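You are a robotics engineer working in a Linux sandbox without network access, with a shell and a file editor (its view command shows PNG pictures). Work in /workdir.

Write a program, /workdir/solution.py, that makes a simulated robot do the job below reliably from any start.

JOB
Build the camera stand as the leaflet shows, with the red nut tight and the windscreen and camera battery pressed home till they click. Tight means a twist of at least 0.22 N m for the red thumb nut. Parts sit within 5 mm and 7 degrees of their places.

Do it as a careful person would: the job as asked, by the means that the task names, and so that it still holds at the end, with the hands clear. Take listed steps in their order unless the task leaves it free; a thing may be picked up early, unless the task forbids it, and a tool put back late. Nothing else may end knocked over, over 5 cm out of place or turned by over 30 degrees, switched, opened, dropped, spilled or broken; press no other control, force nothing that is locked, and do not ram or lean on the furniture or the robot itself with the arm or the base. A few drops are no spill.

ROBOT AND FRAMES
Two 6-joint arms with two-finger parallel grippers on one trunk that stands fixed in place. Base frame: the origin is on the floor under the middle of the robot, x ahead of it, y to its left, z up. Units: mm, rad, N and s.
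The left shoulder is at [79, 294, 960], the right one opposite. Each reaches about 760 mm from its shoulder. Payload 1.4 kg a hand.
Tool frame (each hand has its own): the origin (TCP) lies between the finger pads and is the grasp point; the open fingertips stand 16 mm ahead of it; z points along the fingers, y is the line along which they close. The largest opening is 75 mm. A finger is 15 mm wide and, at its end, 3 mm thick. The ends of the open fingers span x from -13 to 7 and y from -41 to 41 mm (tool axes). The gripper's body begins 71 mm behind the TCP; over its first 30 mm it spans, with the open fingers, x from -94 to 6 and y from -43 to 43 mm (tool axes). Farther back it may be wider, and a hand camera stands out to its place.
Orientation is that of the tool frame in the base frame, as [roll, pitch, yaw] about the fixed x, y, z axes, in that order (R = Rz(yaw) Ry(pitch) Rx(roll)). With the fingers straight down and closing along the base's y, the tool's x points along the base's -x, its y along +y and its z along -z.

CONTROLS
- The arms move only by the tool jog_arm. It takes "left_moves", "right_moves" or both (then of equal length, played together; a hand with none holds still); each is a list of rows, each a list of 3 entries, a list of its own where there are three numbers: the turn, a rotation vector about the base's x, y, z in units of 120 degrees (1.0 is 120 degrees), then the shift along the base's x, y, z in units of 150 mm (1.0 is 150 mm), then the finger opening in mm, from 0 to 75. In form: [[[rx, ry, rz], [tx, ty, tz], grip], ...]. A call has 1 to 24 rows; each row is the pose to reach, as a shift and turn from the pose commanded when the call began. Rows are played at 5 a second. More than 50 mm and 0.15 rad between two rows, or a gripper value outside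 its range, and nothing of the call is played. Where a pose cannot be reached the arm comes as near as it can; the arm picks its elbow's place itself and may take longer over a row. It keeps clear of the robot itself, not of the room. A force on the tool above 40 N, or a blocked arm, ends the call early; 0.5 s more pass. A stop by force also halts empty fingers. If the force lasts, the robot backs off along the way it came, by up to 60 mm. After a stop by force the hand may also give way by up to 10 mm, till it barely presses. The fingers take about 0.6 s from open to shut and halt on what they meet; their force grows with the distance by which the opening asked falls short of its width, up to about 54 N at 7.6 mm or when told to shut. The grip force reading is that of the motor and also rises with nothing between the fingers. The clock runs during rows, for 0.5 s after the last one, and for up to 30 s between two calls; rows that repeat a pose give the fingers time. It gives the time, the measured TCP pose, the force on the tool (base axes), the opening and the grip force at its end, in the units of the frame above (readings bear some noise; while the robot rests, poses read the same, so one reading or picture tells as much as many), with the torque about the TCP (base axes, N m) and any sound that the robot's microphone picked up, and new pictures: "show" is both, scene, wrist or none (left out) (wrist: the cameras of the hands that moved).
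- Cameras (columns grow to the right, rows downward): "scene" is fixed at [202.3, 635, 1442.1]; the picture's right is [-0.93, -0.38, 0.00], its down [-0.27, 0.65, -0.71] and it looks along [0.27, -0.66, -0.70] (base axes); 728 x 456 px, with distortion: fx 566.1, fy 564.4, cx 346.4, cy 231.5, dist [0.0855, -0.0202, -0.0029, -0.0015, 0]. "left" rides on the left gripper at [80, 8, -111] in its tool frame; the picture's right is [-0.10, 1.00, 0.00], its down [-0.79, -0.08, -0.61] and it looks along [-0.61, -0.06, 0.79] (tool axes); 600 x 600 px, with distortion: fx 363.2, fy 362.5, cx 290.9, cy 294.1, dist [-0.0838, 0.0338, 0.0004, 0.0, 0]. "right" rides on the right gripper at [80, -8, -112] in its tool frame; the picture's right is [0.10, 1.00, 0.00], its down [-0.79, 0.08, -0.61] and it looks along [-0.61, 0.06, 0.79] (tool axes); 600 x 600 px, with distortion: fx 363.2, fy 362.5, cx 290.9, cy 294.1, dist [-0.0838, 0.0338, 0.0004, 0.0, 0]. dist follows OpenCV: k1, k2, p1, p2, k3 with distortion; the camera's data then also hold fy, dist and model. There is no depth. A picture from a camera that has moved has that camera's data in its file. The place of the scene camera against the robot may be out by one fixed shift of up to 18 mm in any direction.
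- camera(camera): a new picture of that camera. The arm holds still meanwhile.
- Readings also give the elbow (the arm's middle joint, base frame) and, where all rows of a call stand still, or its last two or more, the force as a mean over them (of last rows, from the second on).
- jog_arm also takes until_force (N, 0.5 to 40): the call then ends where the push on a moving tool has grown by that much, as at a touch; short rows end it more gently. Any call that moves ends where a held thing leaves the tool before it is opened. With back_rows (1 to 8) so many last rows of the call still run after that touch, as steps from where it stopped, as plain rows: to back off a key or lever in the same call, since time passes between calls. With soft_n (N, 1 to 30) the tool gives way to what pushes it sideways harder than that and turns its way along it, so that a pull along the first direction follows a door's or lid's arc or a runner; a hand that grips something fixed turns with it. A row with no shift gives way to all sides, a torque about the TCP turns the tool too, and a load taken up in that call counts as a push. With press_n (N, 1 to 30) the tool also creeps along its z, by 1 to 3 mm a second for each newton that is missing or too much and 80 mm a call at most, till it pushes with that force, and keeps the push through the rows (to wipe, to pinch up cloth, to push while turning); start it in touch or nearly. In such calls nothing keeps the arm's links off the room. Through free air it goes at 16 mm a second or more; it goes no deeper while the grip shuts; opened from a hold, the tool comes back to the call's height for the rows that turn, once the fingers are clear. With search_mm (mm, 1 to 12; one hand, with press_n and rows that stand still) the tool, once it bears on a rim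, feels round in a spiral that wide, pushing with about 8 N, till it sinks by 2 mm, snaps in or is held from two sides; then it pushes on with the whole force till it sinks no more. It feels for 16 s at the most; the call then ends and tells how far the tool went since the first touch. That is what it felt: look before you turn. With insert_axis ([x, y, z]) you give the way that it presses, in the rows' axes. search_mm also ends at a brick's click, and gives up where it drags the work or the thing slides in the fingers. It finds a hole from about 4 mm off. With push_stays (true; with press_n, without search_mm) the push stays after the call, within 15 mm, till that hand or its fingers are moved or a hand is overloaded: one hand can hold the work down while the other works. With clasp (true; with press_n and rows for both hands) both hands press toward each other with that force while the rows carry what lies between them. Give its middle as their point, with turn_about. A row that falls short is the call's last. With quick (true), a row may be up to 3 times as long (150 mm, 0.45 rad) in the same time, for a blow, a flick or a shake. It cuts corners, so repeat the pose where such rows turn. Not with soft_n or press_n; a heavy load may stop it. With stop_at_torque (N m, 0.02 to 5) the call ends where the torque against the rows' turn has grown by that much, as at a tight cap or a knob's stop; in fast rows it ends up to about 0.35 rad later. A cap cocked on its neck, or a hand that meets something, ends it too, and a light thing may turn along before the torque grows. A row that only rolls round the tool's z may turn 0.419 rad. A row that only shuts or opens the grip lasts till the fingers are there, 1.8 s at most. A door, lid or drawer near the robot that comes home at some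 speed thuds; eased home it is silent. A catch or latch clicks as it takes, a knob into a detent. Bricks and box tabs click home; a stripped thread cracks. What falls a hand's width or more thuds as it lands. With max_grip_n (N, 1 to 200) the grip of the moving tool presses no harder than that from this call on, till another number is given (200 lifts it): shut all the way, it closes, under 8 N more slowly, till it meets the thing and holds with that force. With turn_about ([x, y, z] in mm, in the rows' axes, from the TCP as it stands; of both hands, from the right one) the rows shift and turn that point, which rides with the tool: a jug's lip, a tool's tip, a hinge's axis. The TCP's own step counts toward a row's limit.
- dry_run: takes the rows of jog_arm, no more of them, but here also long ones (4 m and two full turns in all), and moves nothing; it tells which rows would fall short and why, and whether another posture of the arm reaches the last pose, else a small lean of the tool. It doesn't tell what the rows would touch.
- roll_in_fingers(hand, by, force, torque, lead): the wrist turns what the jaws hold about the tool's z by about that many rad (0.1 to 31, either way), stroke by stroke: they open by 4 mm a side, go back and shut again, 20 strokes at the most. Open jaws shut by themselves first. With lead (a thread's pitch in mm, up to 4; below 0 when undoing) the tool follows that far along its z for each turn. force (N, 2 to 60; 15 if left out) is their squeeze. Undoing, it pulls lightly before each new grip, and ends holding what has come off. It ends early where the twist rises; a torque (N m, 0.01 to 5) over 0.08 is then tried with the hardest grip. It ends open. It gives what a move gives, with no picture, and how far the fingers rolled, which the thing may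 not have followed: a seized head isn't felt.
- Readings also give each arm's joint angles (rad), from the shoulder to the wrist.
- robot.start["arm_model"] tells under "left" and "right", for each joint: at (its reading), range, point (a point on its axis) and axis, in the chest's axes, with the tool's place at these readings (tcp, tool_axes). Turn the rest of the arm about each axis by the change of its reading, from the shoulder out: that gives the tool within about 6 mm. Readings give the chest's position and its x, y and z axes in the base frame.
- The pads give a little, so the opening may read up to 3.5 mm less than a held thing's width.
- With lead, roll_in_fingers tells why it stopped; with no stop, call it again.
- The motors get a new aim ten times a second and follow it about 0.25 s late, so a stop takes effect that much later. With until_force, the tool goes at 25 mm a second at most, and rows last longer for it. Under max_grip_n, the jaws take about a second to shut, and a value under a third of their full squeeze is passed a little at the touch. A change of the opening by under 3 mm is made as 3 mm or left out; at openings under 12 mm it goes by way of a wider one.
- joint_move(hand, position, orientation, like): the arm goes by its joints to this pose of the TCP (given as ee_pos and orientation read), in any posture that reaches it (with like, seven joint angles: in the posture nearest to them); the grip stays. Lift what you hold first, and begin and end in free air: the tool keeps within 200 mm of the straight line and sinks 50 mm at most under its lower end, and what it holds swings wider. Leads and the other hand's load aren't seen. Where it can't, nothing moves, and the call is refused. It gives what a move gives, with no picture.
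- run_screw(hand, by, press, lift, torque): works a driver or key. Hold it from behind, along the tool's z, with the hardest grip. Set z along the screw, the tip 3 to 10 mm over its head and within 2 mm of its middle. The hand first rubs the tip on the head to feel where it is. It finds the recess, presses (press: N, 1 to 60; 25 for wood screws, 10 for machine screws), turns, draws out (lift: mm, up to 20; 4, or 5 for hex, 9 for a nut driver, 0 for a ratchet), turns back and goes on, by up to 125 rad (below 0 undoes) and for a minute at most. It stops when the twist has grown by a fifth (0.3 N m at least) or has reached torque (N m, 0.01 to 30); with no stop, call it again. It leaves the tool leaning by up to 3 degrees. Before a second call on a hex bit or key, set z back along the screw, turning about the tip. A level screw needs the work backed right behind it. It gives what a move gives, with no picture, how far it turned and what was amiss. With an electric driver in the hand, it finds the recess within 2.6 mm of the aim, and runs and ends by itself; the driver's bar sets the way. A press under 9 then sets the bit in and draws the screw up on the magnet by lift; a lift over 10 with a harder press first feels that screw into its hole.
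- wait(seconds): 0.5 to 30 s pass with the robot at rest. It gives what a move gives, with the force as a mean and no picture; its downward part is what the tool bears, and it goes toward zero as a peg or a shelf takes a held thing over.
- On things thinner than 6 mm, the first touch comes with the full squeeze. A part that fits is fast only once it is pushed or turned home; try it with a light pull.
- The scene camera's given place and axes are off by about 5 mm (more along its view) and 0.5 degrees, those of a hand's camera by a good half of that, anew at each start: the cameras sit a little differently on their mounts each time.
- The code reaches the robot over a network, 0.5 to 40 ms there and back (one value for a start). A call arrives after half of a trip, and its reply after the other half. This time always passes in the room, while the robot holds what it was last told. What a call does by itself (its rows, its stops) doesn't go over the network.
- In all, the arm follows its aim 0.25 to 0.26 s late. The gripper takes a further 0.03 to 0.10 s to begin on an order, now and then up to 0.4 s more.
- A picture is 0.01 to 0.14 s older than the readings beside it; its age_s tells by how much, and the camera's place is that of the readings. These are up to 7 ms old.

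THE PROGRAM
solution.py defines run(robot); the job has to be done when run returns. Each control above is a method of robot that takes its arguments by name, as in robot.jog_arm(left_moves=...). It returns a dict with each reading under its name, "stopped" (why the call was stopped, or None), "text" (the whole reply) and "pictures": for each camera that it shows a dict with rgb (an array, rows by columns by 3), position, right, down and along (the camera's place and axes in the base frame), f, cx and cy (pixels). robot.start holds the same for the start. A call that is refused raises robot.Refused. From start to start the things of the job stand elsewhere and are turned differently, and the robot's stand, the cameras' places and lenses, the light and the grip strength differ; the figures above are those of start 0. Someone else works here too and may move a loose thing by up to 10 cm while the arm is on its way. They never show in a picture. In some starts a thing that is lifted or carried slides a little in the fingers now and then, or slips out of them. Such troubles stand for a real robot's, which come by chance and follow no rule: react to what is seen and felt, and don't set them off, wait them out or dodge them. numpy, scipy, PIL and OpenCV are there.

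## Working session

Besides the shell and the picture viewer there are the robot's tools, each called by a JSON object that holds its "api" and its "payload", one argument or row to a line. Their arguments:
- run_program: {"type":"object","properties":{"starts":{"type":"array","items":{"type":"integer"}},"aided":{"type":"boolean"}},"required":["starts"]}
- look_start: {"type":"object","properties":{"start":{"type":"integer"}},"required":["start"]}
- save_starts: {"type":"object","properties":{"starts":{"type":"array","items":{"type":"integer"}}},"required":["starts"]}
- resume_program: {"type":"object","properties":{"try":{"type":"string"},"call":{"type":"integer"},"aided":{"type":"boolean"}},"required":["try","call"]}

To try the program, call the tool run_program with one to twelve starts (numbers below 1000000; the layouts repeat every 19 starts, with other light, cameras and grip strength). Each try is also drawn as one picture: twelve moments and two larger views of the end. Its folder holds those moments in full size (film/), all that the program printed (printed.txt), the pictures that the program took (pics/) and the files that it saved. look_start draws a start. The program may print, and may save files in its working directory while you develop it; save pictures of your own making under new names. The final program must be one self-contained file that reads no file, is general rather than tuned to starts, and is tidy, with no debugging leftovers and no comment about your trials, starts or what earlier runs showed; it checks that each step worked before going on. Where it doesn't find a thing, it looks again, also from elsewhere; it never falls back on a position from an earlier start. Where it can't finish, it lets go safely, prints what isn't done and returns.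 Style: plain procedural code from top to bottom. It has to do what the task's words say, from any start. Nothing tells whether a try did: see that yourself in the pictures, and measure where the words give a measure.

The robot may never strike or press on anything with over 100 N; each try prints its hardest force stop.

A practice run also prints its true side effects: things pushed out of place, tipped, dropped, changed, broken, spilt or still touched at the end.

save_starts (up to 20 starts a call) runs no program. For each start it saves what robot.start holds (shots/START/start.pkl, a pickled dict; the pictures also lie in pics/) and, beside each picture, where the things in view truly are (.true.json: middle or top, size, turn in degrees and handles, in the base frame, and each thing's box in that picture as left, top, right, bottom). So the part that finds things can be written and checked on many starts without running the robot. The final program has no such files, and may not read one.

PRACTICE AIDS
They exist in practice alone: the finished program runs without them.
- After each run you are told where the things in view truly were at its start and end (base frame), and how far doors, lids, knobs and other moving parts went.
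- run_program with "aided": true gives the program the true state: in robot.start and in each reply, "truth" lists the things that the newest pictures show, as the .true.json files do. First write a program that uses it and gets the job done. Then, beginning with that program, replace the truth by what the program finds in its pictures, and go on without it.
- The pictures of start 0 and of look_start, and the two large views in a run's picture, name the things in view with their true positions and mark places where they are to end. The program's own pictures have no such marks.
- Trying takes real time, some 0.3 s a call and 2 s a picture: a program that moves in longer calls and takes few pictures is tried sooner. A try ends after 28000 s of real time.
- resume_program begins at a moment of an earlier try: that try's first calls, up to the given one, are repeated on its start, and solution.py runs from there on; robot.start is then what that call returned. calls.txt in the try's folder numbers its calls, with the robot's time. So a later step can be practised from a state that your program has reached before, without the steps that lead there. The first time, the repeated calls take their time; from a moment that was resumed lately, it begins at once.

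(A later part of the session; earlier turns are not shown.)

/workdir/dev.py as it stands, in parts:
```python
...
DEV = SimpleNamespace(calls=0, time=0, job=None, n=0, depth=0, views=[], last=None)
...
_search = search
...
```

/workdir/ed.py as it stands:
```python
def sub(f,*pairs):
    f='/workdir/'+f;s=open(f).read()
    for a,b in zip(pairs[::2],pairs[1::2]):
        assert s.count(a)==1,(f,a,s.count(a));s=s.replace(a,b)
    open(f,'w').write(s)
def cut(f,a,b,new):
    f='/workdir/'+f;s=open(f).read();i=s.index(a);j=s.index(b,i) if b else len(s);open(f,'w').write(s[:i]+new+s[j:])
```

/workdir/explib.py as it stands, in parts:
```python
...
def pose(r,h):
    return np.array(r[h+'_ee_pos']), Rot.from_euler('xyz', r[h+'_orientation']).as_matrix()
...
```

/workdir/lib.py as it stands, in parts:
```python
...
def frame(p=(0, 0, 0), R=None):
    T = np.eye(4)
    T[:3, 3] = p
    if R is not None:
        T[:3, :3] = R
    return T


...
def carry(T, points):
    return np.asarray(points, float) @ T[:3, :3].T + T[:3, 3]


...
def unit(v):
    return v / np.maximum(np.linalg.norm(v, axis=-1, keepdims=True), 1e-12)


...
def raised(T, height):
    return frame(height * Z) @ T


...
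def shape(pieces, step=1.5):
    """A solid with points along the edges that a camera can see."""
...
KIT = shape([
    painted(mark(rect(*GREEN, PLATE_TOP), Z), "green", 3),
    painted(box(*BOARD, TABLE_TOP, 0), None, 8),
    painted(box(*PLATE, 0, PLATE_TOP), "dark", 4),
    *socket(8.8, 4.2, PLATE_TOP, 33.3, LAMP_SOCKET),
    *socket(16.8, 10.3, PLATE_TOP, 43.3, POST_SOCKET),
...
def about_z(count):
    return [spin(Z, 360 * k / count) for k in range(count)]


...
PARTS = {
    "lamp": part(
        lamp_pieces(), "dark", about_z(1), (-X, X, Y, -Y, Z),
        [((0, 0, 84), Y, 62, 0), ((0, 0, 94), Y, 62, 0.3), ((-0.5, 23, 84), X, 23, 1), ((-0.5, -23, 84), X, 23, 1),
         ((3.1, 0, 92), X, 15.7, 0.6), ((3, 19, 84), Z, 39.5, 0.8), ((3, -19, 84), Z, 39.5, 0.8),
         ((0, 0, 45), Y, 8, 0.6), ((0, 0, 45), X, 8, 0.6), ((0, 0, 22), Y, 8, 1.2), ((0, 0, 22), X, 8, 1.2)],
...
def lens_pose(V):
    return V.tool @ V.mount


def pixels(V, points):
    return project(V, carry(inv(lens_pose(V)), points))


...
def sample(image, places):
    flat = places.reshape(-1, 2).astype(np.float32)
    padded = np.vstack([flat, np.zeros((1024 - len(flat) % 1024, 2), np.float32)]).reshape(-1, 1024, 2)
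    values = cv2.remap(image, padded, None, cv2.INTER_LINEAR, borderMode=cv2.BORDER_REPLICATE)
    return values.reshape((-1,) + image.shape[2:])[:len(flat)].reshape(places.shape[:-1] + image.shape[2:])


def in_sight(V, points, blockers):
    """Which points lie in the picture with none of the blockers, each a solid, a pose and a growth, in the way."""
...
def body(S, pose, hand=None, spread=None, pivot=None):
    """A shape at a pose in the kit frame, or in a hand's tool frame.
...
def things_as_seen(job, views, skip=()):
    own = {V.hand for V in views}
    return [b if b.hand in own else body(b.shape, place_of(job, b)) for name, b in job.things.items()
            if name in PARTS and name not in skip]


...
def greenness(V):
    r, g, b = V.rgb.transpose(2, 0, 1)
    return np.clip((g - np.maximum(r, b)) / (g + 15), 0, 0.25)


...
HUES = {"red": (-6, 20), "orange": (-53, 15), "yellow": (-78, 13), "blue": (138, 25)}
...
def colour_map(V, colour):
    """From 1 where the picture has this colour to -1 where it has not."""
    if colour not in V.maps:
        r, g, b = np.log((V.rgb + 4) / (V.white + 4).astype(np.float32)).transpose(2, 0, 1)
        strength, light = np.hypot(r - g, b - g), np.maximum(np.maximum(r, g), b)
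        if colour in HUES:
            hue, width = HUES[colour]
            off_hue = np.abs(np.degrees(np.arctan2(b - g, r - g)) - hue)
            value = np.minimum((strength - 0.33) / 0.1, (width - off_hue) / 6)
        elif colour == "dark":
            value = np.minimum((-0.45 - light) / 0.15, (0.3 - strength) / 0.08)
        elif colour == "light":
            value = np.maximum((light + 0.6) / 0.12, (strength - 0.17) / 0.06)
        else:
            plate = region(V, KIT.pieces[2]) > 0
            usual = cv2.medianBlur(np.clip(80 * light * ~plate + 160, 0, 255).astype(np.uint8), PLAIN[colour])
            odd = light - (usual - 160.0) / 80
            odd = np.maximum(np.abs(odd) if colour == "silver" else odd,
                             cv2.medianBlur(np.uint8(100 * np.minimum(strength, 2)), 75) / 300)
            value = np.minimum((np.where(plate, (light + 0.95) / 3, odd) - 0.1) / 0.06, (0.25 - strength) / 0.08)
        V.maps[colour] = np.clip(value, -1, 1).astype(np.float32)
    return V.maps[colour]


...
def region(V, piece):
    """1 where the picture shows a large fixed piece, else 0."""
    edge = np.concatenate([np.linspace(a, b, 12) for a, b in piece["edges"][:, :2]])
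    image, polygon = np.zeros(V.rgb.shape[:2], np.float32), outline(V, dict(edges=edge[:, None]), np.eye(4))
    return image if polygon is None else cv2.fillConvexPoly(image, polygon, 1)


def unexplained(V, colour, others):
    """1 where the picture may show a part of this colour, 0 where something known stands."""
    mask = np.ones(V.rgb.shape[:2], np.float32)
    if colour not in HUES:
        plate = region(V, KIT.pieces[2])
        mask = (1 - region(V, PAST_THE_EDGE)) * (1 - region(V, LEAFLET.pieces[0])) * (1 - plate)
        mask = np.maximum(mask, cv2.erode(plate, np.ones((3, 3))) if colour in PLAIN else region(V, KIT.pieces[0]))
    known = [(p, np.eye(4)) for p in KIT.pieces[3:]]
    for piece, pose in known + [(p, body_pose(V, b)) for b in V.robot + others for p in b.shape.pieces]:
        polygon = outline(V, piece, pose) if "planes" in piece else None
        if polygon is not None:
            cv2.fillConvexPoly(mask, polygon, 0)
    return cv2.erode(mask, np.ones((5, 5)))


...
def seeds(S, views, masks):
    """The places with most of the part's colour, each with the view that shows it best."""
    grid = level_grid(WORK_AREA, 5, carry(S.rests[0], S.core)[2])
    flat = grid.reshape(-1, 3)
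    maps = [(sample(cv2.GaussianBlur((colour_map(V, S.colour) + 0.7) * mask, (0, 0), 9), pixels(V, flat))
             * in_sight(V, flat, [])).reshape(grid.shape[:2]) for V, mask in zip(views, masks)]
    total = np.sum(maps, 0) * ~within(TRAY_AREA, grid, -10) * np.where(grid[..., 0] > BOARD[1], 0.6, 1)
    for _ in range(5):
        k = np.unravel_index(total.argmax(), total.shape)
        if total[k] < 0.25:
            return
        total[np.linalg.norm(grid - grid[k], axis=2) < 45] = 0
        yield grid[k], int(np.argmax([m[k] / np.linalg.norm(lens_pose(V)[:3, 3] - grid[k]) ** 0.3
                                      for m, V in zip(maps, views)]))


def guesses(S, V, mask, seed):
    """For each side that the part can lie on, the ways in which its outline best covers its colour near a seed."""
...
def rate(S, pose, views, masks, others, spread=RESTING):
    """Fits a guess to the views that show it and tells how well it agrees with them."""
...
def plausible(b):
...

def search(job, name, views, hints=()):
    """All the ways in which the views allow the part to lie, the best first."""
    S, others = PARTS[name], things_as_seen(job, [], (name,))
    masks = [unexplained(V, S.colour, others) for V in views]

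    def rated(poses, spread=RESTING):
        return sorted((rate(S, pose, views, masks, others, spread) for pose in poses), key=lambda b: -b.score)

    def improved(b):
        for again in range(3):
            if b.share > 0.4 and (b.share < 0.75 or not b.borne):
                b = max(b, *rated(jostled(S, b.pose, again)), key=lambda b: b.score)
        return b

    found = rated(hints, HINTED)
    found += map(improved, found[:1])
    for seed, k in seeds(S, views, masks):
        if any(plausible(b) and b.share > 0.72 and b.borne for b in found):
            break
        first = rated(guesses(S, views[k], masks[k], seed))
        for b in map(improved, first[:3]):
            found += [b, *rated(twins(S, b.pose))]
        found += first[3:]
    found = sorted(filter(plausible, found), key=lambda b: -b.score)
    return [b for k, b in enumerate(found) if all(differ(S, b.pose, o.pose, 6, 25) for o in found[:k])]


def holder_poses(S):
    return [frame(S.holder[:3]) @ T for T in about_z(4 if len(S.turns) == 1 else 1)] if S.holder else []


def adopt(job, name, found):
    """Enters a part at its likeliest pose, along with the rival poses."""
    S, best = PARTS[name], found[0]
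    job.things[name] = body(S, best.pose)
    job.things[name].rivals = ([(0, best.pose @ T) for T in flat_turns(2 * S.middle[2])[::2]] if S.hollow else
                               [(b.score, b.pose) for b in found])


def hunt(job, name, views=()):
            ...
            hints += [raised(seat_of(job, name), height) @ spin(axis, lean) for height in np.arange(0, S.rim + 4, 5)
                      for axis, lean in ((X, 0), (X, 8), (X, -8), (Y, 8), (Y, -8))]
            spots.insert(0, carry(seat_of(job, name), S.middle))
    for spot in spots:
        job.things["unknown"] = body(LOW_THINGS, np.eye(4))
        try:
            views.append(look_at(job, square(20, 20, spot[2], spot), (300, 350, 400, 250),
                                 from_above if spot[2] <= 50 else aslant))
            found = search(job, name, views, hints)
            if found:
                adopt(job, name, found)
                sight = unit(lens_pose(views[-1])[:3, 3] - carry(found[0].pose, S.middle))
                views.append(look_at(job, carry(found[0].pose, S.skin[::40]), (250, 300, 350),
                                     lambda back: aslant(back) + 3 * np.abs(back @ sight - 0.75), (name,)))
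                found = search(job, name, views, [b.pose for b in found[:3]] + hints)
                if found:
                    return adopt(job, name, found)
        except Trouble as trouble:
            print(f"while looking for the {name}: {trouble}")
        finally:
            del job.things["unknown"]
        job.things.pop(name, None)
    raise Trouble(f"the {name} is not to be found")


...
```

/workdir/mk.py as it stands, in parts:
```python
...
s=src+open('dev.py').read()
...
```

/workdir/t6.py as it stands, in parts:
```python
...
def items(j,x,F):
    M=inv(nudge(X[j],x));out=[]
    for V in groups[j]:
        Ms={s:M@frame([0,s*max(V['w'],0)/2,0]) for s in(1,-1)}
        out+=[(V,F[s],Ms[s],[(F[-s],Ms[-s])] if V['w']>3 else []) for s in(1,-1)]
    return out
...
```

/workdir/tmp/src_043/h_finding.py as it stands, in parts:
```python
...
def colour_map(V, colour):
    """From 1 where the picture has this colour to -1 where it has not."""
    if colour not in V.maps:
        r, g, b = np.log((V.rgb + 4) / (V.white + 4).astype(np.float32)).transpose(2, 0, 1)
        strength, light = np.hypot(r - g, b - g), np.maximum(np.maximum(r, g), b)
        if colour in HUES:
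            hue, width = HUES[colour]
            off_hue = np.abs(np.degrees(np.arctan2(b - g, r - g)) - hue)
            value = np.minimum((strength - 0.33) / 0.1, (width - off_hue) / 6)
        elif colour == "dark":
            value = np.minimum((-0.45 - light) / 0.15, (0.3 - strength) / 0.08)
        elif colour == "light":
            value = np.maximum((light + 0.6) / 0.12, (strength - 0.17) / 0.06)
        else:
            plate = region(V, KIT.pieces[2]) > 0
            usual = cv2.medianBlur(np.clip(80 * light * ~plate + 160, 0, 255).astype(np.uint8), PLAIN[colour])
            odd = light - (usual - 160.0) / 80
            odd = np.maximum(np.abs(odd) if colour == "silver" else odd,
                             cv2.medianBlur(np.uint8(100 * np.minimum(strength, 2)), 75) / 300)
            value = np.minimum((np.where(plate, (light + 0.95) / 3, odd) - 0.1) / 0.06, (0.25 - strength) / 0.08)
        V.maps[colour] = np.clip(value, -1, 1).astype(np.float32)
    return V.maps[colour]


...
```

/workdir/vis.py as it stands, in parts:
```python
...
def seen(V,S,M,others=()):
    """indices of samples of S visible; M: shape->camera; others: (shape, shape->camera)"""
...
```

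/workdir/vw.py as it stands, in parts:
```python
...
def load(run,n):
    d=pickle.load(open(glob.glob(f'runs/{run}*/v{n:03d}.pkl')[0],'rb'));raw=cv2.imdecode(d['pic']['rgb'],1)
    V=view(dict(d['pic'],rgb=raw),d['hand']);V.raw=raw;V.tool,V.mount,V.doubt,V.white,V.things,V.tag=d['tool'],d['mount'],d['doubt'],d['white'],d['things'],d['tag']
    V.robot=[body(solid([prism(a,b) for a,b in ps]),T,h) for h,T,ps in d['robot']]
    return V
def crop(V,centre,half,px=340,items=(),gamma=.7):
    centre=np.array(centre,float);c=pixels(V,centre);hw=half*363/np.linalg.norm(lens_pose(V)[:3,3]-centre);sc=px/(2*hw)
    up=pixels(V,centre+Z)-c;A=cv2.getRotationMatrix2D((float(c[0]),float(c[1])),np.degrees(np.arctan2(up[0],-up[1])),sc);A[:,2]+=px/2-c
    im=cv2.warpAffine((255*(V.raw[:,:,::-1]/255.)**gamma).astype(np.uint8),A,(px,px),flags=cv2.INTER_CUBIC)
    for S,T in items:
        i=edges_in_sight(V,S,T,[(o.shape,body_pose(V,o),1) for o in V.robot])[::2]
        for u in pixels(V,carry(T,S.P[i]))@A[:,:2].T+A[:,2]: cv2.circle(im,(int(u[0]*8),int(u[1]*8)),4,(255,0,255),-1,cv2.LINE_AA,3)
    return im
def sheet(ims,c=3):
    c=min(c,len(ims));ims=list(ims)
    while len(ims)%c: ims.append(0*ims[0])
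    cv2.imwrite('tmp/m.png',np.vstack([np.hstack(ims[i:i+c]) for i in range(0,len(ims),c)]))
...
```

```bash
cd /workdir && python - <<'E'
from vw import *
ims=[]
for run,n in (('044_start94',33),('044_start94',41),('044_start94',42),('044_start95',53),('044_start95',56),('044_start95',55)):
    ims.append(cv2.resize(load(run,n).raw[::-1,::-1,::-1],(400,400),interpolation=cv2.INTER_AREA))
sheet(ims)
E
```

```text
(no output)
```

View /workdir/tmp/m.png

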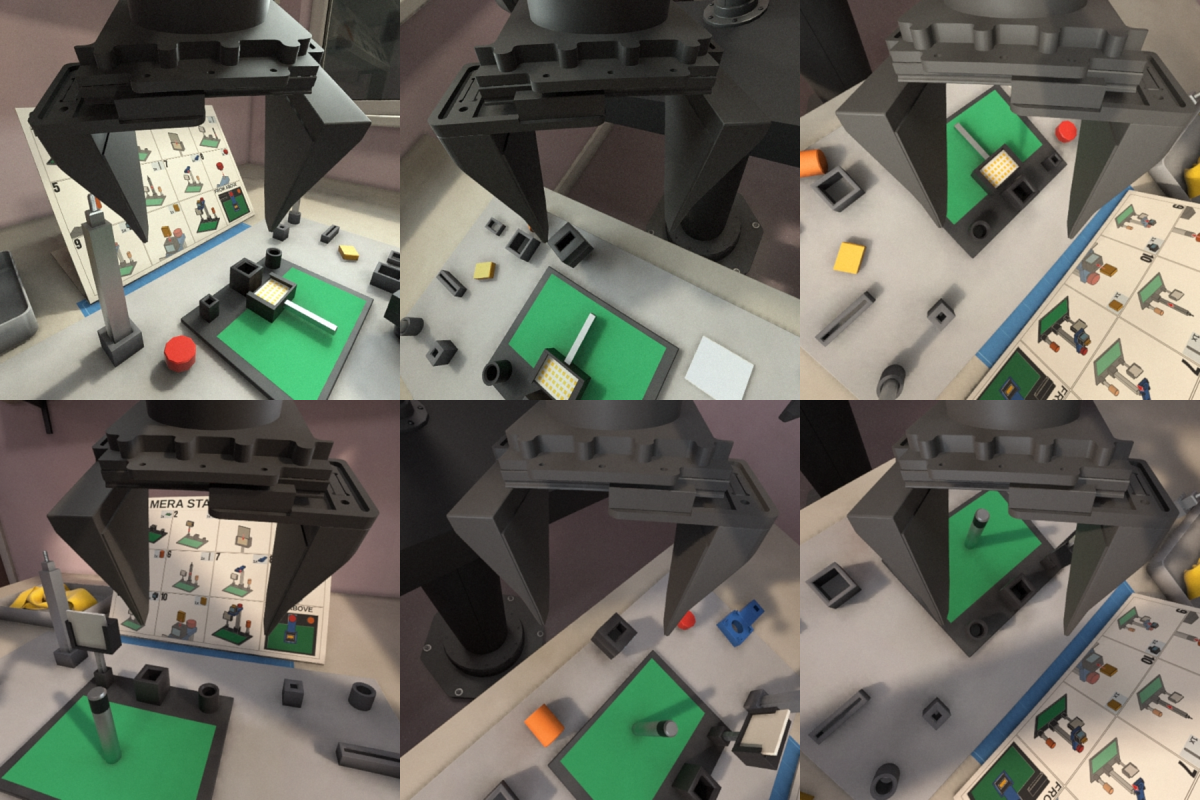

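```bash
cd /workdir && cat > k8.py <<'E'
from vw import *
import time
def dbg(run,name,ns,true):
    views=[load(run,n) for n in ns];job=SimpleNamespace(hands={},things={n:body(PARTS[n],t[2]) for n,t in views[0].things.items() if n!=name})
    S=PARTS[name];others=things_as_seen(job,[],(name,));masks=[unexplained(V,S.colour,others) for V in views]
    print(run,ns,'seeds',[(s.round().tolist(),k) for s,k in seeds(S,views,masks)])
    b=rate(S,true,views,masks,others);print('   true: %s %.2f/%.2f/%d area %d patch %d borne %d score %d'%(carry(b.pose,S.middle).round(1),b.share,b.match,b.seen,b.area,b.patch,b.borne,b.score),plausible(b))
    f=search(job,name,views,holder_poses(S))
    for b in f[:2]: print('   found %s up %s %.2f/%.2f/%d area %d patch %d borne %d score %d'%(carry(b.pose,b.shape.middle).round(1),b.pose[2,:3].round(2),b.share,b.match,b.seen,b.area,b.patch,b.borne,b.score))
    return views,masks
def ghost(run,name):
    import re
    l=[l for l in open(glob.glob(f'runs/{run}*/log.txt')[0]) if 'STOLEN '+name in l][0];return l
if __name__=='__main__':
    L=frame((-14,1,0))@PARTS['lamp'].rests[1];L=raised(L,7)
    for T in about_z(12):
        P=frame((-14,1,7))@T@PARTS['lamp'].rests[1]
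        if np.linalg.norm(P[:2,3]-(-66,0))<12: L=P
    print(L.round(1))
    for ns in ([33],[41],[42],[41,42]): dbg('044_start94','lamp',ns,L)
    for ns in ([53],[55],[56],[53,56]): dbg('044_start95','microphone',ns,frame((-32,0,7)))
E
python k8.py
```

```text
[[  0.   0.   1. -66.]
 [  0.   1.   0.   1.]
 [ -1.   0.   0.  18.]
 [  0.   0.   0.   1.]]
044_start94 [33] seeds [([95.0, 210.0, 12.0], 0), ([35.0, 165.0, 12.0], 0), ([120.0, -480.0, 12.0], 0), ([180.0, 270.0, 12.0], 0), ([-120.0, -35.0, 12.0], 0)]
   true: [-13.7  -0.5  18.6] 0.89/0.01/519 area 2267 patch 798 borne 1 score 309 True
   found [232.2 292.3   5. ] up [ 1.   -0.02  0.04] 0.68/0.82/142 area 2045 patch 0 borne 1 score 221
044_start94 [41] seeds [([-140.0, -30.0, 12.0], 0), ([-115.0, -480.0, 12.0], 0), ([-70.0, -480.0, 12.0], 0), ([0.0, -480.0, 12.0], 0), ([15.0, -30.0, 12.0], 0)]
   true: [-13.4  -0.9  20.4] 0.83/0.34/418 area 3307 patch 1374 borne 1 score 316 True
   found [-14.9   0.6  20.6] up [-1.   -0.03  0.  ] 0.83/0.31/464 area 3313 patch 1347 borne 1 score 330
   found [49.9  2.2 18.8] up [-1.    0.01  0.09] 0.79/0.37/370 area 3700 patch 1600 borne 0 score 265
044_start94 [42] seeds [([-90.0, -135.0, 12.0], 0), ([115.0, -245.0, 12.0], 0), ([-135.0, -145.0, 12.0], 0), ([100.0, -160.0, 12.0], 0), ([10.0, -20.0, 12.0], 0)]
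   true: [-14.    2.7  19.9] 0.72/0.69/506 area 2435 patch 1300 borne 1 score 352 True
   found [-13.9   2.3  19.8] up [-1.    0.05  0.02] 0.71/0.67/508 area 2447 patch 1287 borne 1 score 343
   found [49.8  1.7 19.7] up [-1.   -0.01  0.  ] 0.64/0.57/461 area 2440 patch 1185 borne 0 score 236
044_start94 [41, 42] seeds [([-140.0, -30.0, 12.0], 0), ([-90.0, -135.0, 12.0], 1), ([115.0, -245.0, 12.0], 1), ([-115.0, -480.0, 12.0], 0), ([15.0, -25.0, 12.0], 0)]
   true: [-14.    0.6  18.8] 0.81/0.49/1001 area 5729 patch 2700 borne 1 score 727 True
   found [-14.1   0.5  19. ] up [-1.   -0.01  0.01] 0.81/0.48/1023 area 5748 patch 2695 borne 1 score 729
   found [50.7  1.4 18.5] up [-1.    0.    0.04] 0.63/0.47/822 area 6069 patch 2828 borne 0 score 441
044_start95 [53] seeds [([125.0, 75.0, 8.0], 0), ([180.0, 440.0, 8.0], 0), ([55.0, 130.0, 8.0], 0), ([110.0, -25.0, 8.0], 0), ([95.0, 325.0, 8.0], 0)]
   true: [-32.4  -0.5  52.8] 0.94/-0.07/254 area 1747 patch 205 borne 1 score 196 True
044_start95 [55] seeds [([120.0, 35.0, 8.0], 0), ([-80.0, -130.0, 8.0], 0), ([100.0, -55.0, 8.0], 0), ([70.0, -120.0, 8.0], 0), ([45.0, 125.0, 8.0], 0)]
   true: [-32.    1.   52.3] 0.89/-0.99/93 area 528 patch -50 borne 1 score 67 False
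044_start95 [56] seeds [([-110.0, -50.0, 8.0], 0), ([-135.0, 160.0, 8.0], 0), ([45.0, 465.0, 8.0], 0), ([-90.0, -125.0, 8.0], 0), ([-50.0, 325.0, 8.0], 0)]
   true: [-31.7   0.2  52.1] 0.87/-0.47/234 area 1207 patch -148 borne 1 score 135 False
044_start95 [53, 56] seeds [([100.0, 65.0, 8.0], 0), ([5.0, 40.0, 8.0], 0), ([-110.0, -50.0, 8.0], 1), ([180.0, 440.0, 8.0], 0), ([110.0, -25.0, 8.0], 0)]
   true: [-31.1   0.7  52.2] 0.91/-0.23/459 area 2957 patch 57 borne 1 score 287 True
```

```bash
cd /workdir && cp lib.py tmp/lib_044.py && python - <<'E'
from ed import *
sub('src/h_finding.py',
'''            value = np.minimum((np.where(plate, (light + 0.95) / 3, odd) - 0.1) / 0.06, (0.25 - strength) / 0.08)
''','''            value = np.minimum((np.where(plate, (light + 0.95) / 3, odd) - 0.1) / 0.06, (0.25 - strength) / 0.08)
            value = np.where(covers_green(V), 1, value)
''',
'''def unexplained(V, colour, others):''','''def covers_green(V):
    """1 where something hides the plate's green patch."""
    return cv2.erode(region(V, KIT.pieces[0]), np.ones((5, 5))) * (greenness(V) < 0.2)


def unexplained(V, colour, others):''',
'''    """The places with most of the part's colour, each with the view that shows it best."""''',
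'''    """The places with most of the part's colour, each after the view that shows it best and its mask."""''',
'''    maps = [(sample(cv2.GaussianBlur((colour_map(V, S.colour) + 0.7) * mask, (0, 0), 9), pixels(V, flat))
             * in_sight(V, flat, [])).reshape(grid.shape[:2]) for V, mask in zip(views, masks)]
''','''    images = [(colour_map(V, S.colour) + 0.7 + 2 * covers_green(V) * (S.colour not in HUES)) * mask
              for V, mask in zip(views, masks)]
    maps = [(sample(cv2.GaussianBlur(image, (0, 0), 9), pixels(V, flat))
             * in_sight(V, flat, [])).reshape(grid.shape[:2]) for V, image in zip(views, images)]
''',
'''        yield grid[k], int(np.argmax([m[k] / np.linalg.norm(lens_pose(V)[:3, 3] - grid[k]) ** 0.3
                                      for m, V in zip(maps, views)]))
''','''        best = np.argmax([m[k] / np.linalg.norm(lens_pose(V)[:3, 3] - grid[k]) ** 0.3 for m, V in zip(maps, views)])
        yield views[best], masks[best], grid[k]
''',
'''def search(job, name, views, hints=()):
    """All the ways in which the views allow the part to lie, the best first."""''',
'''def search(job, name, views, hints, first_new=0):
    """The ways in which all the views allow the part to lie, at the hints or in the new views; the best first."""''',
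'''    for seed, k in seeds(S, views, masks):''','''    for seed in seeds(S, views[first_new:], masks[first_new:]):''',
'''guesses(S, views[k], masks[k], seed))''','''guesses(S, *seed))''',
'''            found = search(job, name, views, hints)
            if found:
                adopt(job, name, found)
                sight = unit(lens_pose(views[-1])[:3, 3] - carry(found[0].pose, S.middle))
''','''            found = search(job, name, views, hints, -1)
            for _ in range(2):
                if not found:
                    break
                adopt(job, name, found)
                core = carry(found[0].pose, S.core)
                sight = unit(lens_pose(views[-1])[:3, 3] - core)
''',
'''                found = search(job, name, views, [b.pose for b in found[:3]] + hints)
                if found:
                    return adopt(job, name, found)
''','''                found = search(job, name, views, [b.pose for b in found[:3]] + hints, -2)
                if found and np.linalg.norm(carry(found[0].pose, S.core) - core) < 30:
                    return adopt(job, name, found)
''')
sub('dev.py','''def search(job, name, views, hints=()):
    if not DEV.views: DEV.views = list(views)
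    return _search(job, name, views, hints)''','''def search(job, name, views, *a):
    if not DEV.views: DEV.views = list(views)
    return _search(job, name, views, *a)''')
sub('k8.py',"[(s.round().tolist(),k) for s,k in seeds(S,views,masks)]","[s.round().tolist()[:2] for _,_,s in seeds(S,views,masks)]")
E
python mk.py; python k8.py | cut -c1-150
```

```text
[[  0.   0.   1. -66.]
 [  0.   1.   0.   1.]
 [ -1.   0.   0.  18.]
 [  0.   0.   0.   1.]]
044_start94 [33] seeds [[15.0, -30.0], [95.0, 210.0], [35.0, 165.0], [20.0, 15.0], [120.0, -480.0]]
   true: [-13.7  -0.5  18.6] 0.89/0.01/519 area 2267 patch 798 borne 1 score 309 True
044_start94 [41] seeds [[15.0, -25.0], [20.0, 20.0], [-140.0, -30.0], [-115.0, -480.0], [-70.0, -480.0]]
   true: [-13.4  -0.9  20.4] 0.83/0.34/418 area 3307 patch 1374 borne 1 score 316 True
   found [-14.9   0.6  20.6] up [-1.   -0.03  0.  ] 0.83/0.31/464 area 3312 patch 1346 borne 1 score 329
   found [49.9  2.2 18.9] up [-1.    0.01  0.09] 0.79/0.37/369 area 3699 patch 1599 borne 0 score 265
044_start94 [42] seeds [[15.0, -15.0], [15.0, 30.0], [-90.0, -135.0], [115.0, -245.0], [-135.0, -145.0]]
   true: [-14.    2.7  19.9] 0.72/0.69/506 area 2435 patch 1300 borne 1 score 352 True
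   found [-14.    0.4  21.1] up [-1.   -0.1   0.02] 0.69/0.69/550 area 2446 patch 1321 borne 1 score 353
   found [-13.7  -1.6  33.5] up [-0.96 -0.25 -0.15] 0.59/0.76/587 area 2256 patch 1278 borne 0 score 265
044_start94 [41, 42] seeds [[15.0, -20.0], [20.0, 25.0], [-140.0, -30.0], [-90.0, -135.0], [115.0, -245.0]]
   true: [-14.    0.6  18.8] 0.81/0.49/1001 area 5729 patch 2700 borne 1 score 727 True
   found [-14.2   0.4  19.2] up [-1.   -0.01  0.01] 0.79/0.48/1023 area 5743 patch 2678 borne 1 score 709
   found [51.3  2.1 25.3] up [-0.98 -0.21 -0.02] 0.58/0.57/788 area 5729 patch 2920 borne 0 score 434
044_start95 [53] seeds [[10.0, 45.0], [125.0, 75.0], [180.0, 440.0], [55.0, 130.0], [110.0, -25.0]]
   true: [-32.4  -0.5  52.8] 0.94/0.18/254 area 1747 patch 205 borne 1 score 207 True
044_start95 [55] seeds [[120.0, 35.0], [-80.0, -130.0], [100.0, -55.0], [70.0, -120.0], [45.0, 125.0]]
   true: [-32.    1.   52.3] 0.89/-0.74/93 area 528 patch -50 borne 1 score 70 False
044_start95 [56] seeds [[0.0, 30.0], [-110.0, -50.0], [-135.0, 160.0], [45.0, 465.0], [-90.0, -125.0]]
   true: [-31.7   0.2  52.1] 0.87/-0.13/234 area 1207 patch -148 borne 1 score 145 False
044_start95 [53, 56] seeds [[0.0, 35.0], [30.0, 70.0], [100.0, 65.0], [-110.0, -50.0], [180.0, 440.0]]
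   true: [-31.1   0.7  52.2] 0.91/0.07/459 area 2957 patch 57 borne 1 score 309 True
```

```bash
cd /workdir && python - <<'E'
from vw import *
ims=[]
for run,n,name,c in (('044_start94',33,'lamp',(0,0,15)),('044_start95',53,'microphone',(-32,0,50)),('044_start95',56,'microphone',(-32,0,50))):
    V=load(run,n);S=PARTS[name]
    job=SimpleNamespace(hands={},things={m:body(PARTS[m],t[2]) for m,t in V.things.items() if m!=name});others=things_as_seen(job,[],(name,));mask=unexplained(V,S.colour,others)
    ims.append(crop(V,c,80,300));raw=V.raw
    r,g,b=V.rgb.transpose(2,0,1)
    for img in (colour_map(V,S.colour)*mask*127+128,np.clip((g-np.maximum(r,b))/(g+15),0,1)*400):
        V.raw=cv2.merge([np.clip(img,0,255).astype(np.uint8)]*3);ims.append(crop(V,c,80,300,gamma=1))
    V.raw=raw
    seed=next(seeds(S,[V],[mask]));G=guesses(S,*seed)
    R=sorted((rate(S,T,[V],[mask],others) for T in G),key=lambda b:-b.score)
    ims.append(crop(V,c,80,300,[(S,b.pose) for b in R[:1]]))
    print(name,[(carry(b.pose,S.middle).round().tolist(),b.pose[2,:3].round(1).tolist(),round(b.share,2),round(b.score)) for b in R[:4]])
    if name!='lamp':
        for z in (15,30,45,60,75): p=pixels(V,np.array([-32,0,z+7.]));print(z,V.rgb[int(p[1]),int(p[0])].round(),end=' ')
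        p=pixels(V,np.array([-60,-50,7.]));print(V.rgb[int(p[1]),int(p[0])].round(),V.white)
sheet(ims,4)
E
```

```text
lamp [([21.0, 14.0, 60.0], [0.0, -0.0, -1.0], np.float64(0.41), 102), ([34.0, 21.0, 40.0], [-0.0, 1.0, -0.0], np.float64(0.4), 100), ([41.0, -35.0, 23.0], [-1.0, -0.2, -0.0], np.float64(0.5), 98), ([26.0, 6.0, 60.0], [0.0, 0.0, -1.0], np.float64(0.39), 83)]
microphone [([-14.0, 20.0, 53.0], [-0.1, -0.1, 1.0], np.float64(0.35), 59), ([106.0, 43.0, 9.0], [-1.0, -0.0, -0.0], np.float64(0.17), 32), ([106.0, 45.0, 9.0], [-1.0, -0.0, 0.0], np.float64(0.17), -1), ([85.0, 85.0, 8.0], [-1.0, -0.0, 0.0], np.float64(0.12), -25)]
15 [ 49. 100.  66.] 30 [72. 97. 76.] 45 [80. 90. 78.] 60 [85. 87. 80.] 75 [21. 23. 21.] [52. 48. 46.] [122.46 116.48 115.38]
microphone [([84.0, 31.0, 11.0], [-1.0, -0.0, 0.0], np.float64(0.41), 28), ([-17.0, 16.0, 52.0], [-0.0, -0.0, 1.0], np.float64(0.32), 14), ([14.0, 45.0, 19.0], [-1.0, 0.0, -0.1], np.float64(0.29), 1), ([85.0, 30.0, 12.0], [-1.0, 0.0, -0.0], np.float64(0.45), -1)]
15 [42. 93. 61.] 30 [61. 94. 68.] 45 [70. 86. 70.] 60 [21. 29. 23.] 75 [77. 77. 72.] [ 55. 145.  87.] [158.87 146.38 137.88]
```

View /workdir/tmp/m.png

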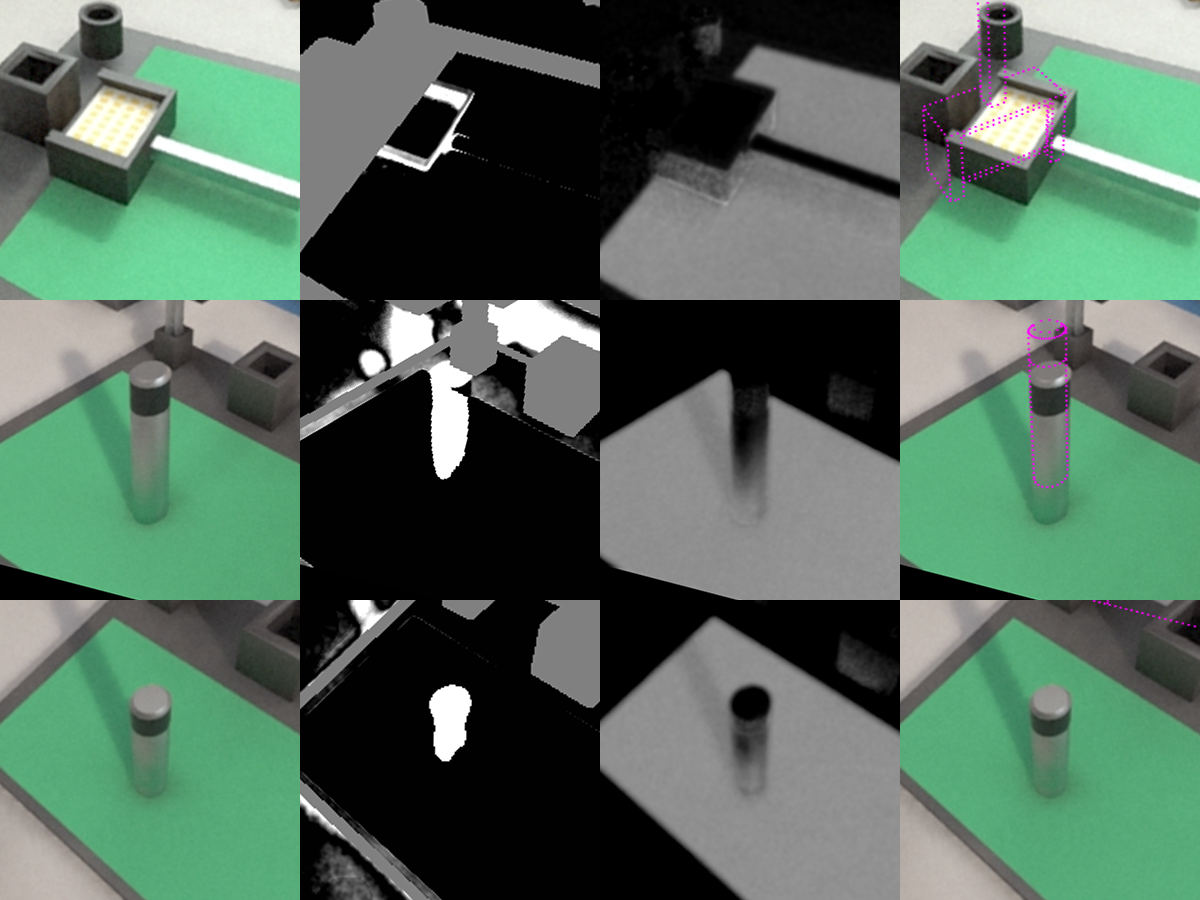

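```bash
cd /workdir && python - <<'E'
from ed import *
cut('src/h_finding.py','def covers_green(V):','def unexplained','''def covers_green(V):
    """Where something hides the plate's green patch, even if it has a green sheen from it."""
    inside = cv2.erode(region(V, KIT.pieces[0]), np.ones((5, 5))) > 0
    green = cv2.GaussianBlur(np.log((V.rgb[..., 1] + 4) / (V.rgb[..., 0] + 4)), (0, 0), 1)
    return inside & (green < 0.85 * np.median(np.r_[green[inside & (green > 0.5)], 0.8]))


''')
sub('src/h_finding.py','value = np.minimum((-0.45 - light) / 0.15, (0.3 - strength) / 0.08)','value = np.minimum((-0.45 - light) / 0.15, np.where(covers_green(V), 1, (0.3 - strength) / 0.08))')
E
python mk.py; python k8.py | cut -c1-150 | tail -n +5
```

```text
044_start94 [33] seeds [[10.0, 20.0], [10.0, -25.0], [-35.0, -5.0], [95.0, 210.0], [35.0, 165.0]]
   true: [-13.7  -0.5  18.6] 0.89/0.72/519 area 2267 patch 798 borne 1 score 444 True
   found [-13.5  -1.1  18.8] up [-1.   -0.01  0.  ] 0.89/0.72/517 area 2296 patch 818 borne 1 score 442
   found [50.4  2.1 19.6] up [-1.   -0.   -0.01] 0.68/0.71/558 area 2502 patch 877 borne 0 score 312
044_start94 [41] seeds [[15.0, 25.0], [15.0, -30.0], [-140.0, -30.0], [-115.0, -480.0], [-25.0, -5.0]]
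   true: [-13.4  -0.9  20.4] 0.83/0.64/418 area 3307 patch 1374 borne 1 score 400 True
   found [-15.    0.7  20.8] up [-1.   -0.03  0.  ] 0.81/0.63/463 area 3338 patch 1351 borne 1 score 411
   found [49.8  2.6 18.7] up [-1.    0.01  0.1 ] 0.79/0.68/369 area 3723 patch 1583 borne 0 score 359
044_start94 [42] seeds [[10.0, -20.0], [10.0, 30.0], [-30.0, 5.0], [-90.0, -135.0], [115.0, -245.0]]
   true: [-14.    2.7  19.9] 0.72/0.86/506 area 2435 patch 1300 borne 1 score 387 True
   found [-14.    2.9  19.5] up [-1.    0.06  0.01] 0.72/0.86/506 area 2436 patch 1304 borne 1 score 387
   found [50.1  1.9 19.2] up [-1.   -0.01  0.  ] 0.62/0.80/460 area 2415 patch 1202 borne 0 score 268
044_start94 [41, 42] seeds [[0.0, 5.0], [25.0, -35.0], [-45.0, 0.0], [-140.0, -30.0], [-90.0, -135.0]]
   true: [-14.    0.6  18.8] 0.81/0.76/1001 area 5729 patch 2700 borne 1 score 857 True
   found [-14.    0.6  18.8] up [-1.   -0.01  0.01] 0.81/0.76/1023 area 5773 patch 2702 borne 1 score 865
   found [49.9  1.5 19.9] up [-1.    0.   -0.02] 0.66/0.67/819 area 6191 patch 2641 borne 0 score 570
044_start95 [53] seeds [[10.0, 45.0], [-20.0, 10.0], [125.0, 75.0], [180.0, 440.0], [40.0, 80.0]]
   true: [-32.4  -0.5  52.8] 0.94/0.66/254 area 1747 patch 276 borne 1 score 232 True
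   found [-34.7  -2.9  54.9] up [ 0.01 -0.01  1.  ] 0.86/0.60/245 area 1737 patch 271 borne 1 score 203
044_start95 [55] seeds [[-40.0, 20.0], [120.0, 35.0], [-80.0, -130.0], [100.0, -55.0], [70.0, -120.0]]
   true: [-32.    1.   52.3] 0.89/0.37/93 area 528 patch 40 borne 1 score 90 True
   found [-35.5   8.6  52.5] up [-0.02 -0.07  1.  ] 0.86/0.50/73 area 475 patch 0 borne 1 score 75
044_start95 [56] seeds [[-5.0, 25.0], [-110.0, -50.0], [-135.0, 160.0], [45.0, 465.0], [-90.0, -125.0]]
   true: [-31.7   0.2  52.1] 0.87/0.95/234 area 1207 patch 186 borne 1 score 197 True
   found [-31.7   0.2  52.1] up [ 0.02 -0.    1.  ] 0.87/0.94/234 area 1207 patch 183 borne 1 score 198
044_start95 [53, 56] seeds [[0.0, 30.0], [30.0, 65.0], [-35.0, 0.0], [100.0, 65.0], [-110.0, -50.0]]
   true: [-31.1   0.7  52.2] 0.91/0.77/459 area 2957 patch 457 borne 1 score 384 True
   found [-30.9   1.   52.2] up [0.03 0.01 1.  ] 0.91/0.78/457 area 2944 patch 466 borne 1 score 386
```

```bash
cd /workdir && cat > k9.py <<'E'
"""python k9.py RUN... : replay the first looks of each logged hunt (no hints but the holders)"""
import os; os.environ['OMP_NUM_THREADS']=os.environ['OPENBLAS_NUM_THREADS']='1'
from vw import *
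import re,time,importlib.util
cv2.setNumThreads(1)
sp=importlib.util.spec_from_file_location('old','tmp/lib_044.py');old=importlib.util.module_from_spec(sp);sp.loader.exec_module(old)
for run in sys.argv[1:]:
  for f in sorted(glob.glob(f'runs/{run}*/log.txt')):
    tag=f.split('/')[1];L=open(f).read().split('\n');seen=set()
    for i,l in enumerate(L):
        m=re.search(r'\] *hunt (\w+)',l)
        if not m or 'TROUBLE' in l: continue
        name,ns,last=m[1],[],None
        for k in L[i+1:]:
            a=re.search(r'look_at v(\d+)',k);b=re.search(r'adopt \w+ \[(.*?)\]',k)
            if a: ns.append(int(a[1]))
            elif b: last=np.array(b[1].split(),float)
            elif '>' not in k: break
        if not ns or (name,last is None) in seen: continue
        seen.add((name,last is None));out=''
        for lib_,extra in ((old,()),(sys.modules['lib'],(-1,))):
            views=[];res='none'
            for n in ns[:5]:
                V=load(tag,n);views.append(V);job=SimpleNamespace(hands={},things={m:body(lib_.PARTS[m],t[2]) for m,t in views[0].things.items() if m!=name})
                F=lib_.search(job,name,views,holder_poses(PARTS[name]),*extra)
                if F:
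                    p=carry(F[0].pose,PARTS[name].middle);res='%d:%s'%(len(views),'ok' if last is not None and np.linalg.norm(p-last)<8 else p.round());break
            out+=' | '+res
        print(tag,name,len(ns),last,out,flush=True)
E
(timeout 3000 python k9.py 030 032 > tmp/a.txt 2>&1 &) ; timeout 560 python k9.py 033 035 037 043 044 > tmp/b.txt 2>&1; cat tmp/a.txt tmp/b.txt | cut -c1-130
```

```text
030_start100 lamp 2 [ 150.6 -168.6   21.4]  | 1:[ 140. -174.   11.] | 1:[ 140. -174.   11.]
030_start100 diffuser 2 [  48.8 -139.6    2.3]  | 1:ok | 1:ok
030_start101 diffuser 2 [  95.2 -145.6   14.9]  | 1:ok | 1:ok
030_start102 diffuser 2 [132.3 -69.    2.2]  | 1:ok | 1:ok
030_start102 microphone 9 [75.8 57.2 12.9]  | 1:[  92. -151.   45.] | 1:[  92. -151.   45.]
030_start103 diffuser 4 [  88.8 -156.1    9.6]  | 1:[  87. -153.   19.] | 1:[  87. -153.   19.]
030_start104 camera 5 [-140.1 -157.3   29. ]  | 3:[ -98. -166.   30.] | 3:[ -98. -166.   30.]
030_start104 lamp 2 [141.2  91.1  12. ]  | 1:ok | 1:ok
030_start104 microphone 3 [  49.  -186.4    8.9]  | 1:ok | 1:ok
030_start104 windscreen 3 [ 64.7 -75.1 104.9]  | 1:[ 137. -178.   23.] | 1:[ 137. -178.   23.]
030_start105 diffuser 2 [ 55.5  76.8 101.4]  | none | none
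030_start105 windscreen 3 [ -7.3 -99.9  21.6]  | 1:ok | 1:ok
030_start105 arm 2 [ 47.4 308.5  10.5]  | 1:ok | 1:ok
030_start105 nut 2 [ 29.1 153.   11.4]  | 1:ok | 1:ok
030_start106 microphone 11 None  | 1:[ 112. -233.   45.] | 1:[ 112. -233.   45.]
030_start106 microphone 10 [ 77.4 -12.1   8.5]  | 1:[ 113. -232.   48.] | 1:[ 113. -232.   48.]
030_start107 microphone 9 [76.8 59.1 13.3]  | 1:[  90. -134.   45.] | 1:[  90. -134.   45.]
032_start101 diffuser 2 [ 132.5 -148.9   15.4]  | 1:ok | 1:ok
032_start102 diffuser 2 [125.8 -70.    2.5]  | 1:ok | 1:ok
032_start102 microphone 2 [  40.  -169.1    9.4]  | 1:ok | 1:ok
032_start102 windscreen 3 [ 171.1 -203.9   15.1]  | 1:ok | 1:ok
032_start103 diffuser 2 [  82.4 -171.9   18.8]  | 1:ok | 1:ok
032_start103 post 3 [109.1  95.2  94. ]  | 2:ok | 2:ok
032_start103 camera 2 [  -6.  -146.2   20.3]  | 1:ok | 1:ok
032_start104 camera 5 [-140.1 -157.2   29.1]  | 3:ok | 3:ok
032_start104 lamp 2 [142.4  87.7  11.5]  | 1:ok | 1:ok
032_start104 microphone 2 [  46.6 -244.7    9.6]  | 1:ok | 1:ok
032_start104 post 11 None  | none | 5:[204. 352.   9.]
032_start106 microphone 2 [ 119.4 -269.9   45.1]  | 1:ok | 1:ok
032_start106 windscreen 3 [-146.    -1.7   15.2]  | 1:ok | 1:ok
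032_start106 battery 2 [ -10.8 -337.1    0.9]  | 1:ok | 1:ok
032_start107 microphone 2 [  95.3 -159.4   45.1]  | 1:ok | 1:ok
032_start107 post 2 [ 32.3 -92.9  29.9]  | 1:ok | 1:ok
032_start108 nut 2 [-116.   -82.3   16.6]  | 1:ok | 1:ok
032_start108 battery 2 [   3.1 -276.9    6.4]  | 1:[ -89. -253.   19.] | 1:[ -89. -253.   19.]
032_start109 diffuser 2 [ 103.  -209.    17.9]  | 1:ok | 1:ok
032_start109 microphone 2 [  89.1 -149.5   45. ]  | 1:ok | 1:ok
032_start109 nut 2 [-62.9 153.   11.4]  | 1:ok | 1:ok
032_start111 diffuser 11 None  | none | 3:[ -52. -306.   23.]
032_start111 diffuser 13 [154.2 -93.9   1.9]  | 1:[  29. -255.   26.] | 1:[  29. -255.   26.]
033_start38 lamp 2 [124.8 -89.4  11.6]  | 1:ok | 1:ok
033_start39 windscreen 2 [ 62.6 -75.9  90.7]  | 1:[160. -19.  17.] | 1:[160. -19.  17.]
033_start41 windscreen 3 [-121.   -28.4   15. ]  | 1:ok | 1:ok
033_start41 camera 2 [  -1.7 -139.2   20.2]  | 1:ok | 1:ok
033_start45 lamp 2 [ 126.7 -140.3   24.6]  | 1:ok | 1:ok
033_start45 battery 11 None  | none | none
033_start47 battery 2 [-127.9   28.6    5.9]  | 1:ok | 1:ok
033_start48 diffuser 2 [  31.9 -257.5   29.5]  | 1:ok | 1:ok
035_start51 windscreen 3 [-50.4  18.3  22.7]  | 1:ok | 1:ok
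035_start52 lamp 2 [ -28.3 -184.7   30.8]  | 1:ok | 1:ok
035_start55 arm 2 [ 11.6 232.7  10.6]  | 1:ok | 1:ok
035_start55 battery 2 [ -15.4 -174.4    6.2]  | 1:[ -90. -249.   17.] | 1:[ -90. -249.   17.]
035_start56 camera 2 [-126.1  -71.4   29.1]  | 2:ok | 2:ok
035_start56 arm 2 [-53.1 207.9  10.7]  | 1:ok | 1:ok
035_start57 lamp 2 [-141.5   53.8   29.1]  | 1:[140. -52.  15.] | 1:[140. -52.  15.]
035_start57 camera 5 [-13.1 149.2  20.2]  | 1:ok | 1:ok
035_start57 battery 2 [-132.1   -6.1    5.6]  | 1:ok | 1:ok
037_start62 diffuser 2 [53.1 75.7 98.4]  | none | none
037_start66 camera 4 [-140.  -157.1   29.1]  | 2:[164.  88.  28.] | 2:[164.  88.  28.]
037_start66 lamp 2 [142.7  89.6  11.7]  | 1:ok | 1:ok
037_start70 nut 2 [-168.6  -92.5    8.1]  | 1:ok | 1:ok
037_start71 camera 2 [-118.9  -36.9   20.4]  | 1:ok | 1:ok
037_start73 battery 2 [   1.6 -141.3    6. ]  | 1:[ -92. -251.   17.] | 1:[ -92. -251.   17.]
043_start90 lamp 2 [ -15.9 -250.3   12.6]  | 1:ok | 1:ok
043_start90 diffuser 2 [50.5 79.3 99. ]  | none | none
043_start90 diffuser 12 None  | none | 3:[60. 78.  8.]
043_start91 lamp 2 [-21.3 -55.8  19.3]  | 1:ok | 1:ok
043_start91 windscreen 3 [-120.7  -30.2   15.1]  | 1:ok | 1:ok
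043_start91 arm 2 [-19.4  18.5  18.2]  | 1:ok | 1:ok
043_start91 nut 2 [-130.3  -48.8   11.1]  | 1:ok | 1:ok
043_start91 camera 2 [ -19.9 -148.7   20.3]  | 1:ok | 1:ok
043_start91 battery 2 [-131.   -49.3    6. ]  | 1:ok | 1:ok
043_start92 lamp 2 [-29.5  -8.   18.8]  | 1:ok | 1:ok
043_start92 windscreen 3 [-51.2   9.7  22.3]  | 1:ok | 1:ok
043_start92 arm 2 [-18.1  21.6  18. ]  | 1:ok | 1:ok
043_start92 nut 2 [-80.4 159.2  11.1]  | 1:ok | 1:ok
043_start92 camera 2 [-71.3 160.4  20. ]  | 1:ok | 1:ok
043_start92 battery 2 [-130.2   10.6    6.3]  | 1:ok | 1:ok
043_start93 lamp 2 [-27.2  20.9  19.1]  | 1:ok | 1:ok
043_start93 windscreen 3 [-38.   67.8  22.7]  | 1:ok | 1:ok
043_start93 arm 2 [-30.5 221.   10.8]  | 1:ok | 1:ok
043_start93 nut 2 [-52.4 140.7  11.1]  | 1:ok | 1:ok
043_start93 camera 2 [-69.2 162.6  29.3]  | 1:[ -90. -165.   30.] | 1:[ -90. -165.   30.]
043_start93 battery 2 [-69.9 141.    6.2]  | 1:ok | 1:ok
044_start94 lamp 2 [ -0.9 272.6  11.6]  | 1:[232. 292.   5.] | 1:[-14.  -1.  19.]
044_start94 lamp 11 None  | none | 3:[-136.  -62.   56.]
044_start95 microphone 12 None  | none | 1:[-35.  -3.  55.]
044_start96 microphone 6 [-78.9 159.5  45. ]  | 5:ok | 4:ok
044_start96 windscreen 3 [-44.9   2.9  22.6]  | 1:ok | 1:ok
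044_start96 battery 2 [   6.1 -326.3    3.1]  | 1:ok | 1:ok
044_start96 camera 3 [-80.2 160.9  29.1]  | 2:ok | 2:ok
044_start97 lamp 13 [  -7.  -135.4   15.3]  | 1:ok | 1:[  11. -134.   18.]
044_start97 lamp 12 None  | none | 1:[  40. -140.   23.]
```

```bash
cd /workdir && python - <<'E'
from vw import *
ims=[]
for run,name,ns in (('044_start94','lamp',[36,37,38]),('044_start94','lamp',[33,34])):
    views=[load(run,n) for n in ns];job=SimpleNamespace(hands={},things={m:body(PARTS[m],t[2]) for m,t in views[0].things.items() if m!=name})
    F=search(job,name,views,holder_poses(PARTS[name]),-1);S=PARTS[name]
    for b in F[:2]: print('   found %s up %s %.2f/%.2f/%d area %d patch %d borne %d score %d'%(carry(b.pose,b.shape.middle).round(1),b.pose[2,:3].round(2),b.share,b.match,b.seen,b.area,b.patch,b.borne,b.score))
    for V in views[-2:]: ims.append(crop(V,carry(F[0].pose,S.middle),90,300,[(S,F[0].pose)]+[(o.shape,o.pose) for n,o in job.things.items() if n in('camera','arm')]))
sheet(ims,4)
E
```

```text
   found [-136.1  -61.8   55.8] up [-0.12  0.18 -0.98] 0.64/0.27/282 area 660 patch 74 borne 1 score 118
   found [ -0.9 272.6  11.6] up [ 1.   -0.01  0.02] 0.64/0.70/204 area 1300 patch 0 borne 0 score 142
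```

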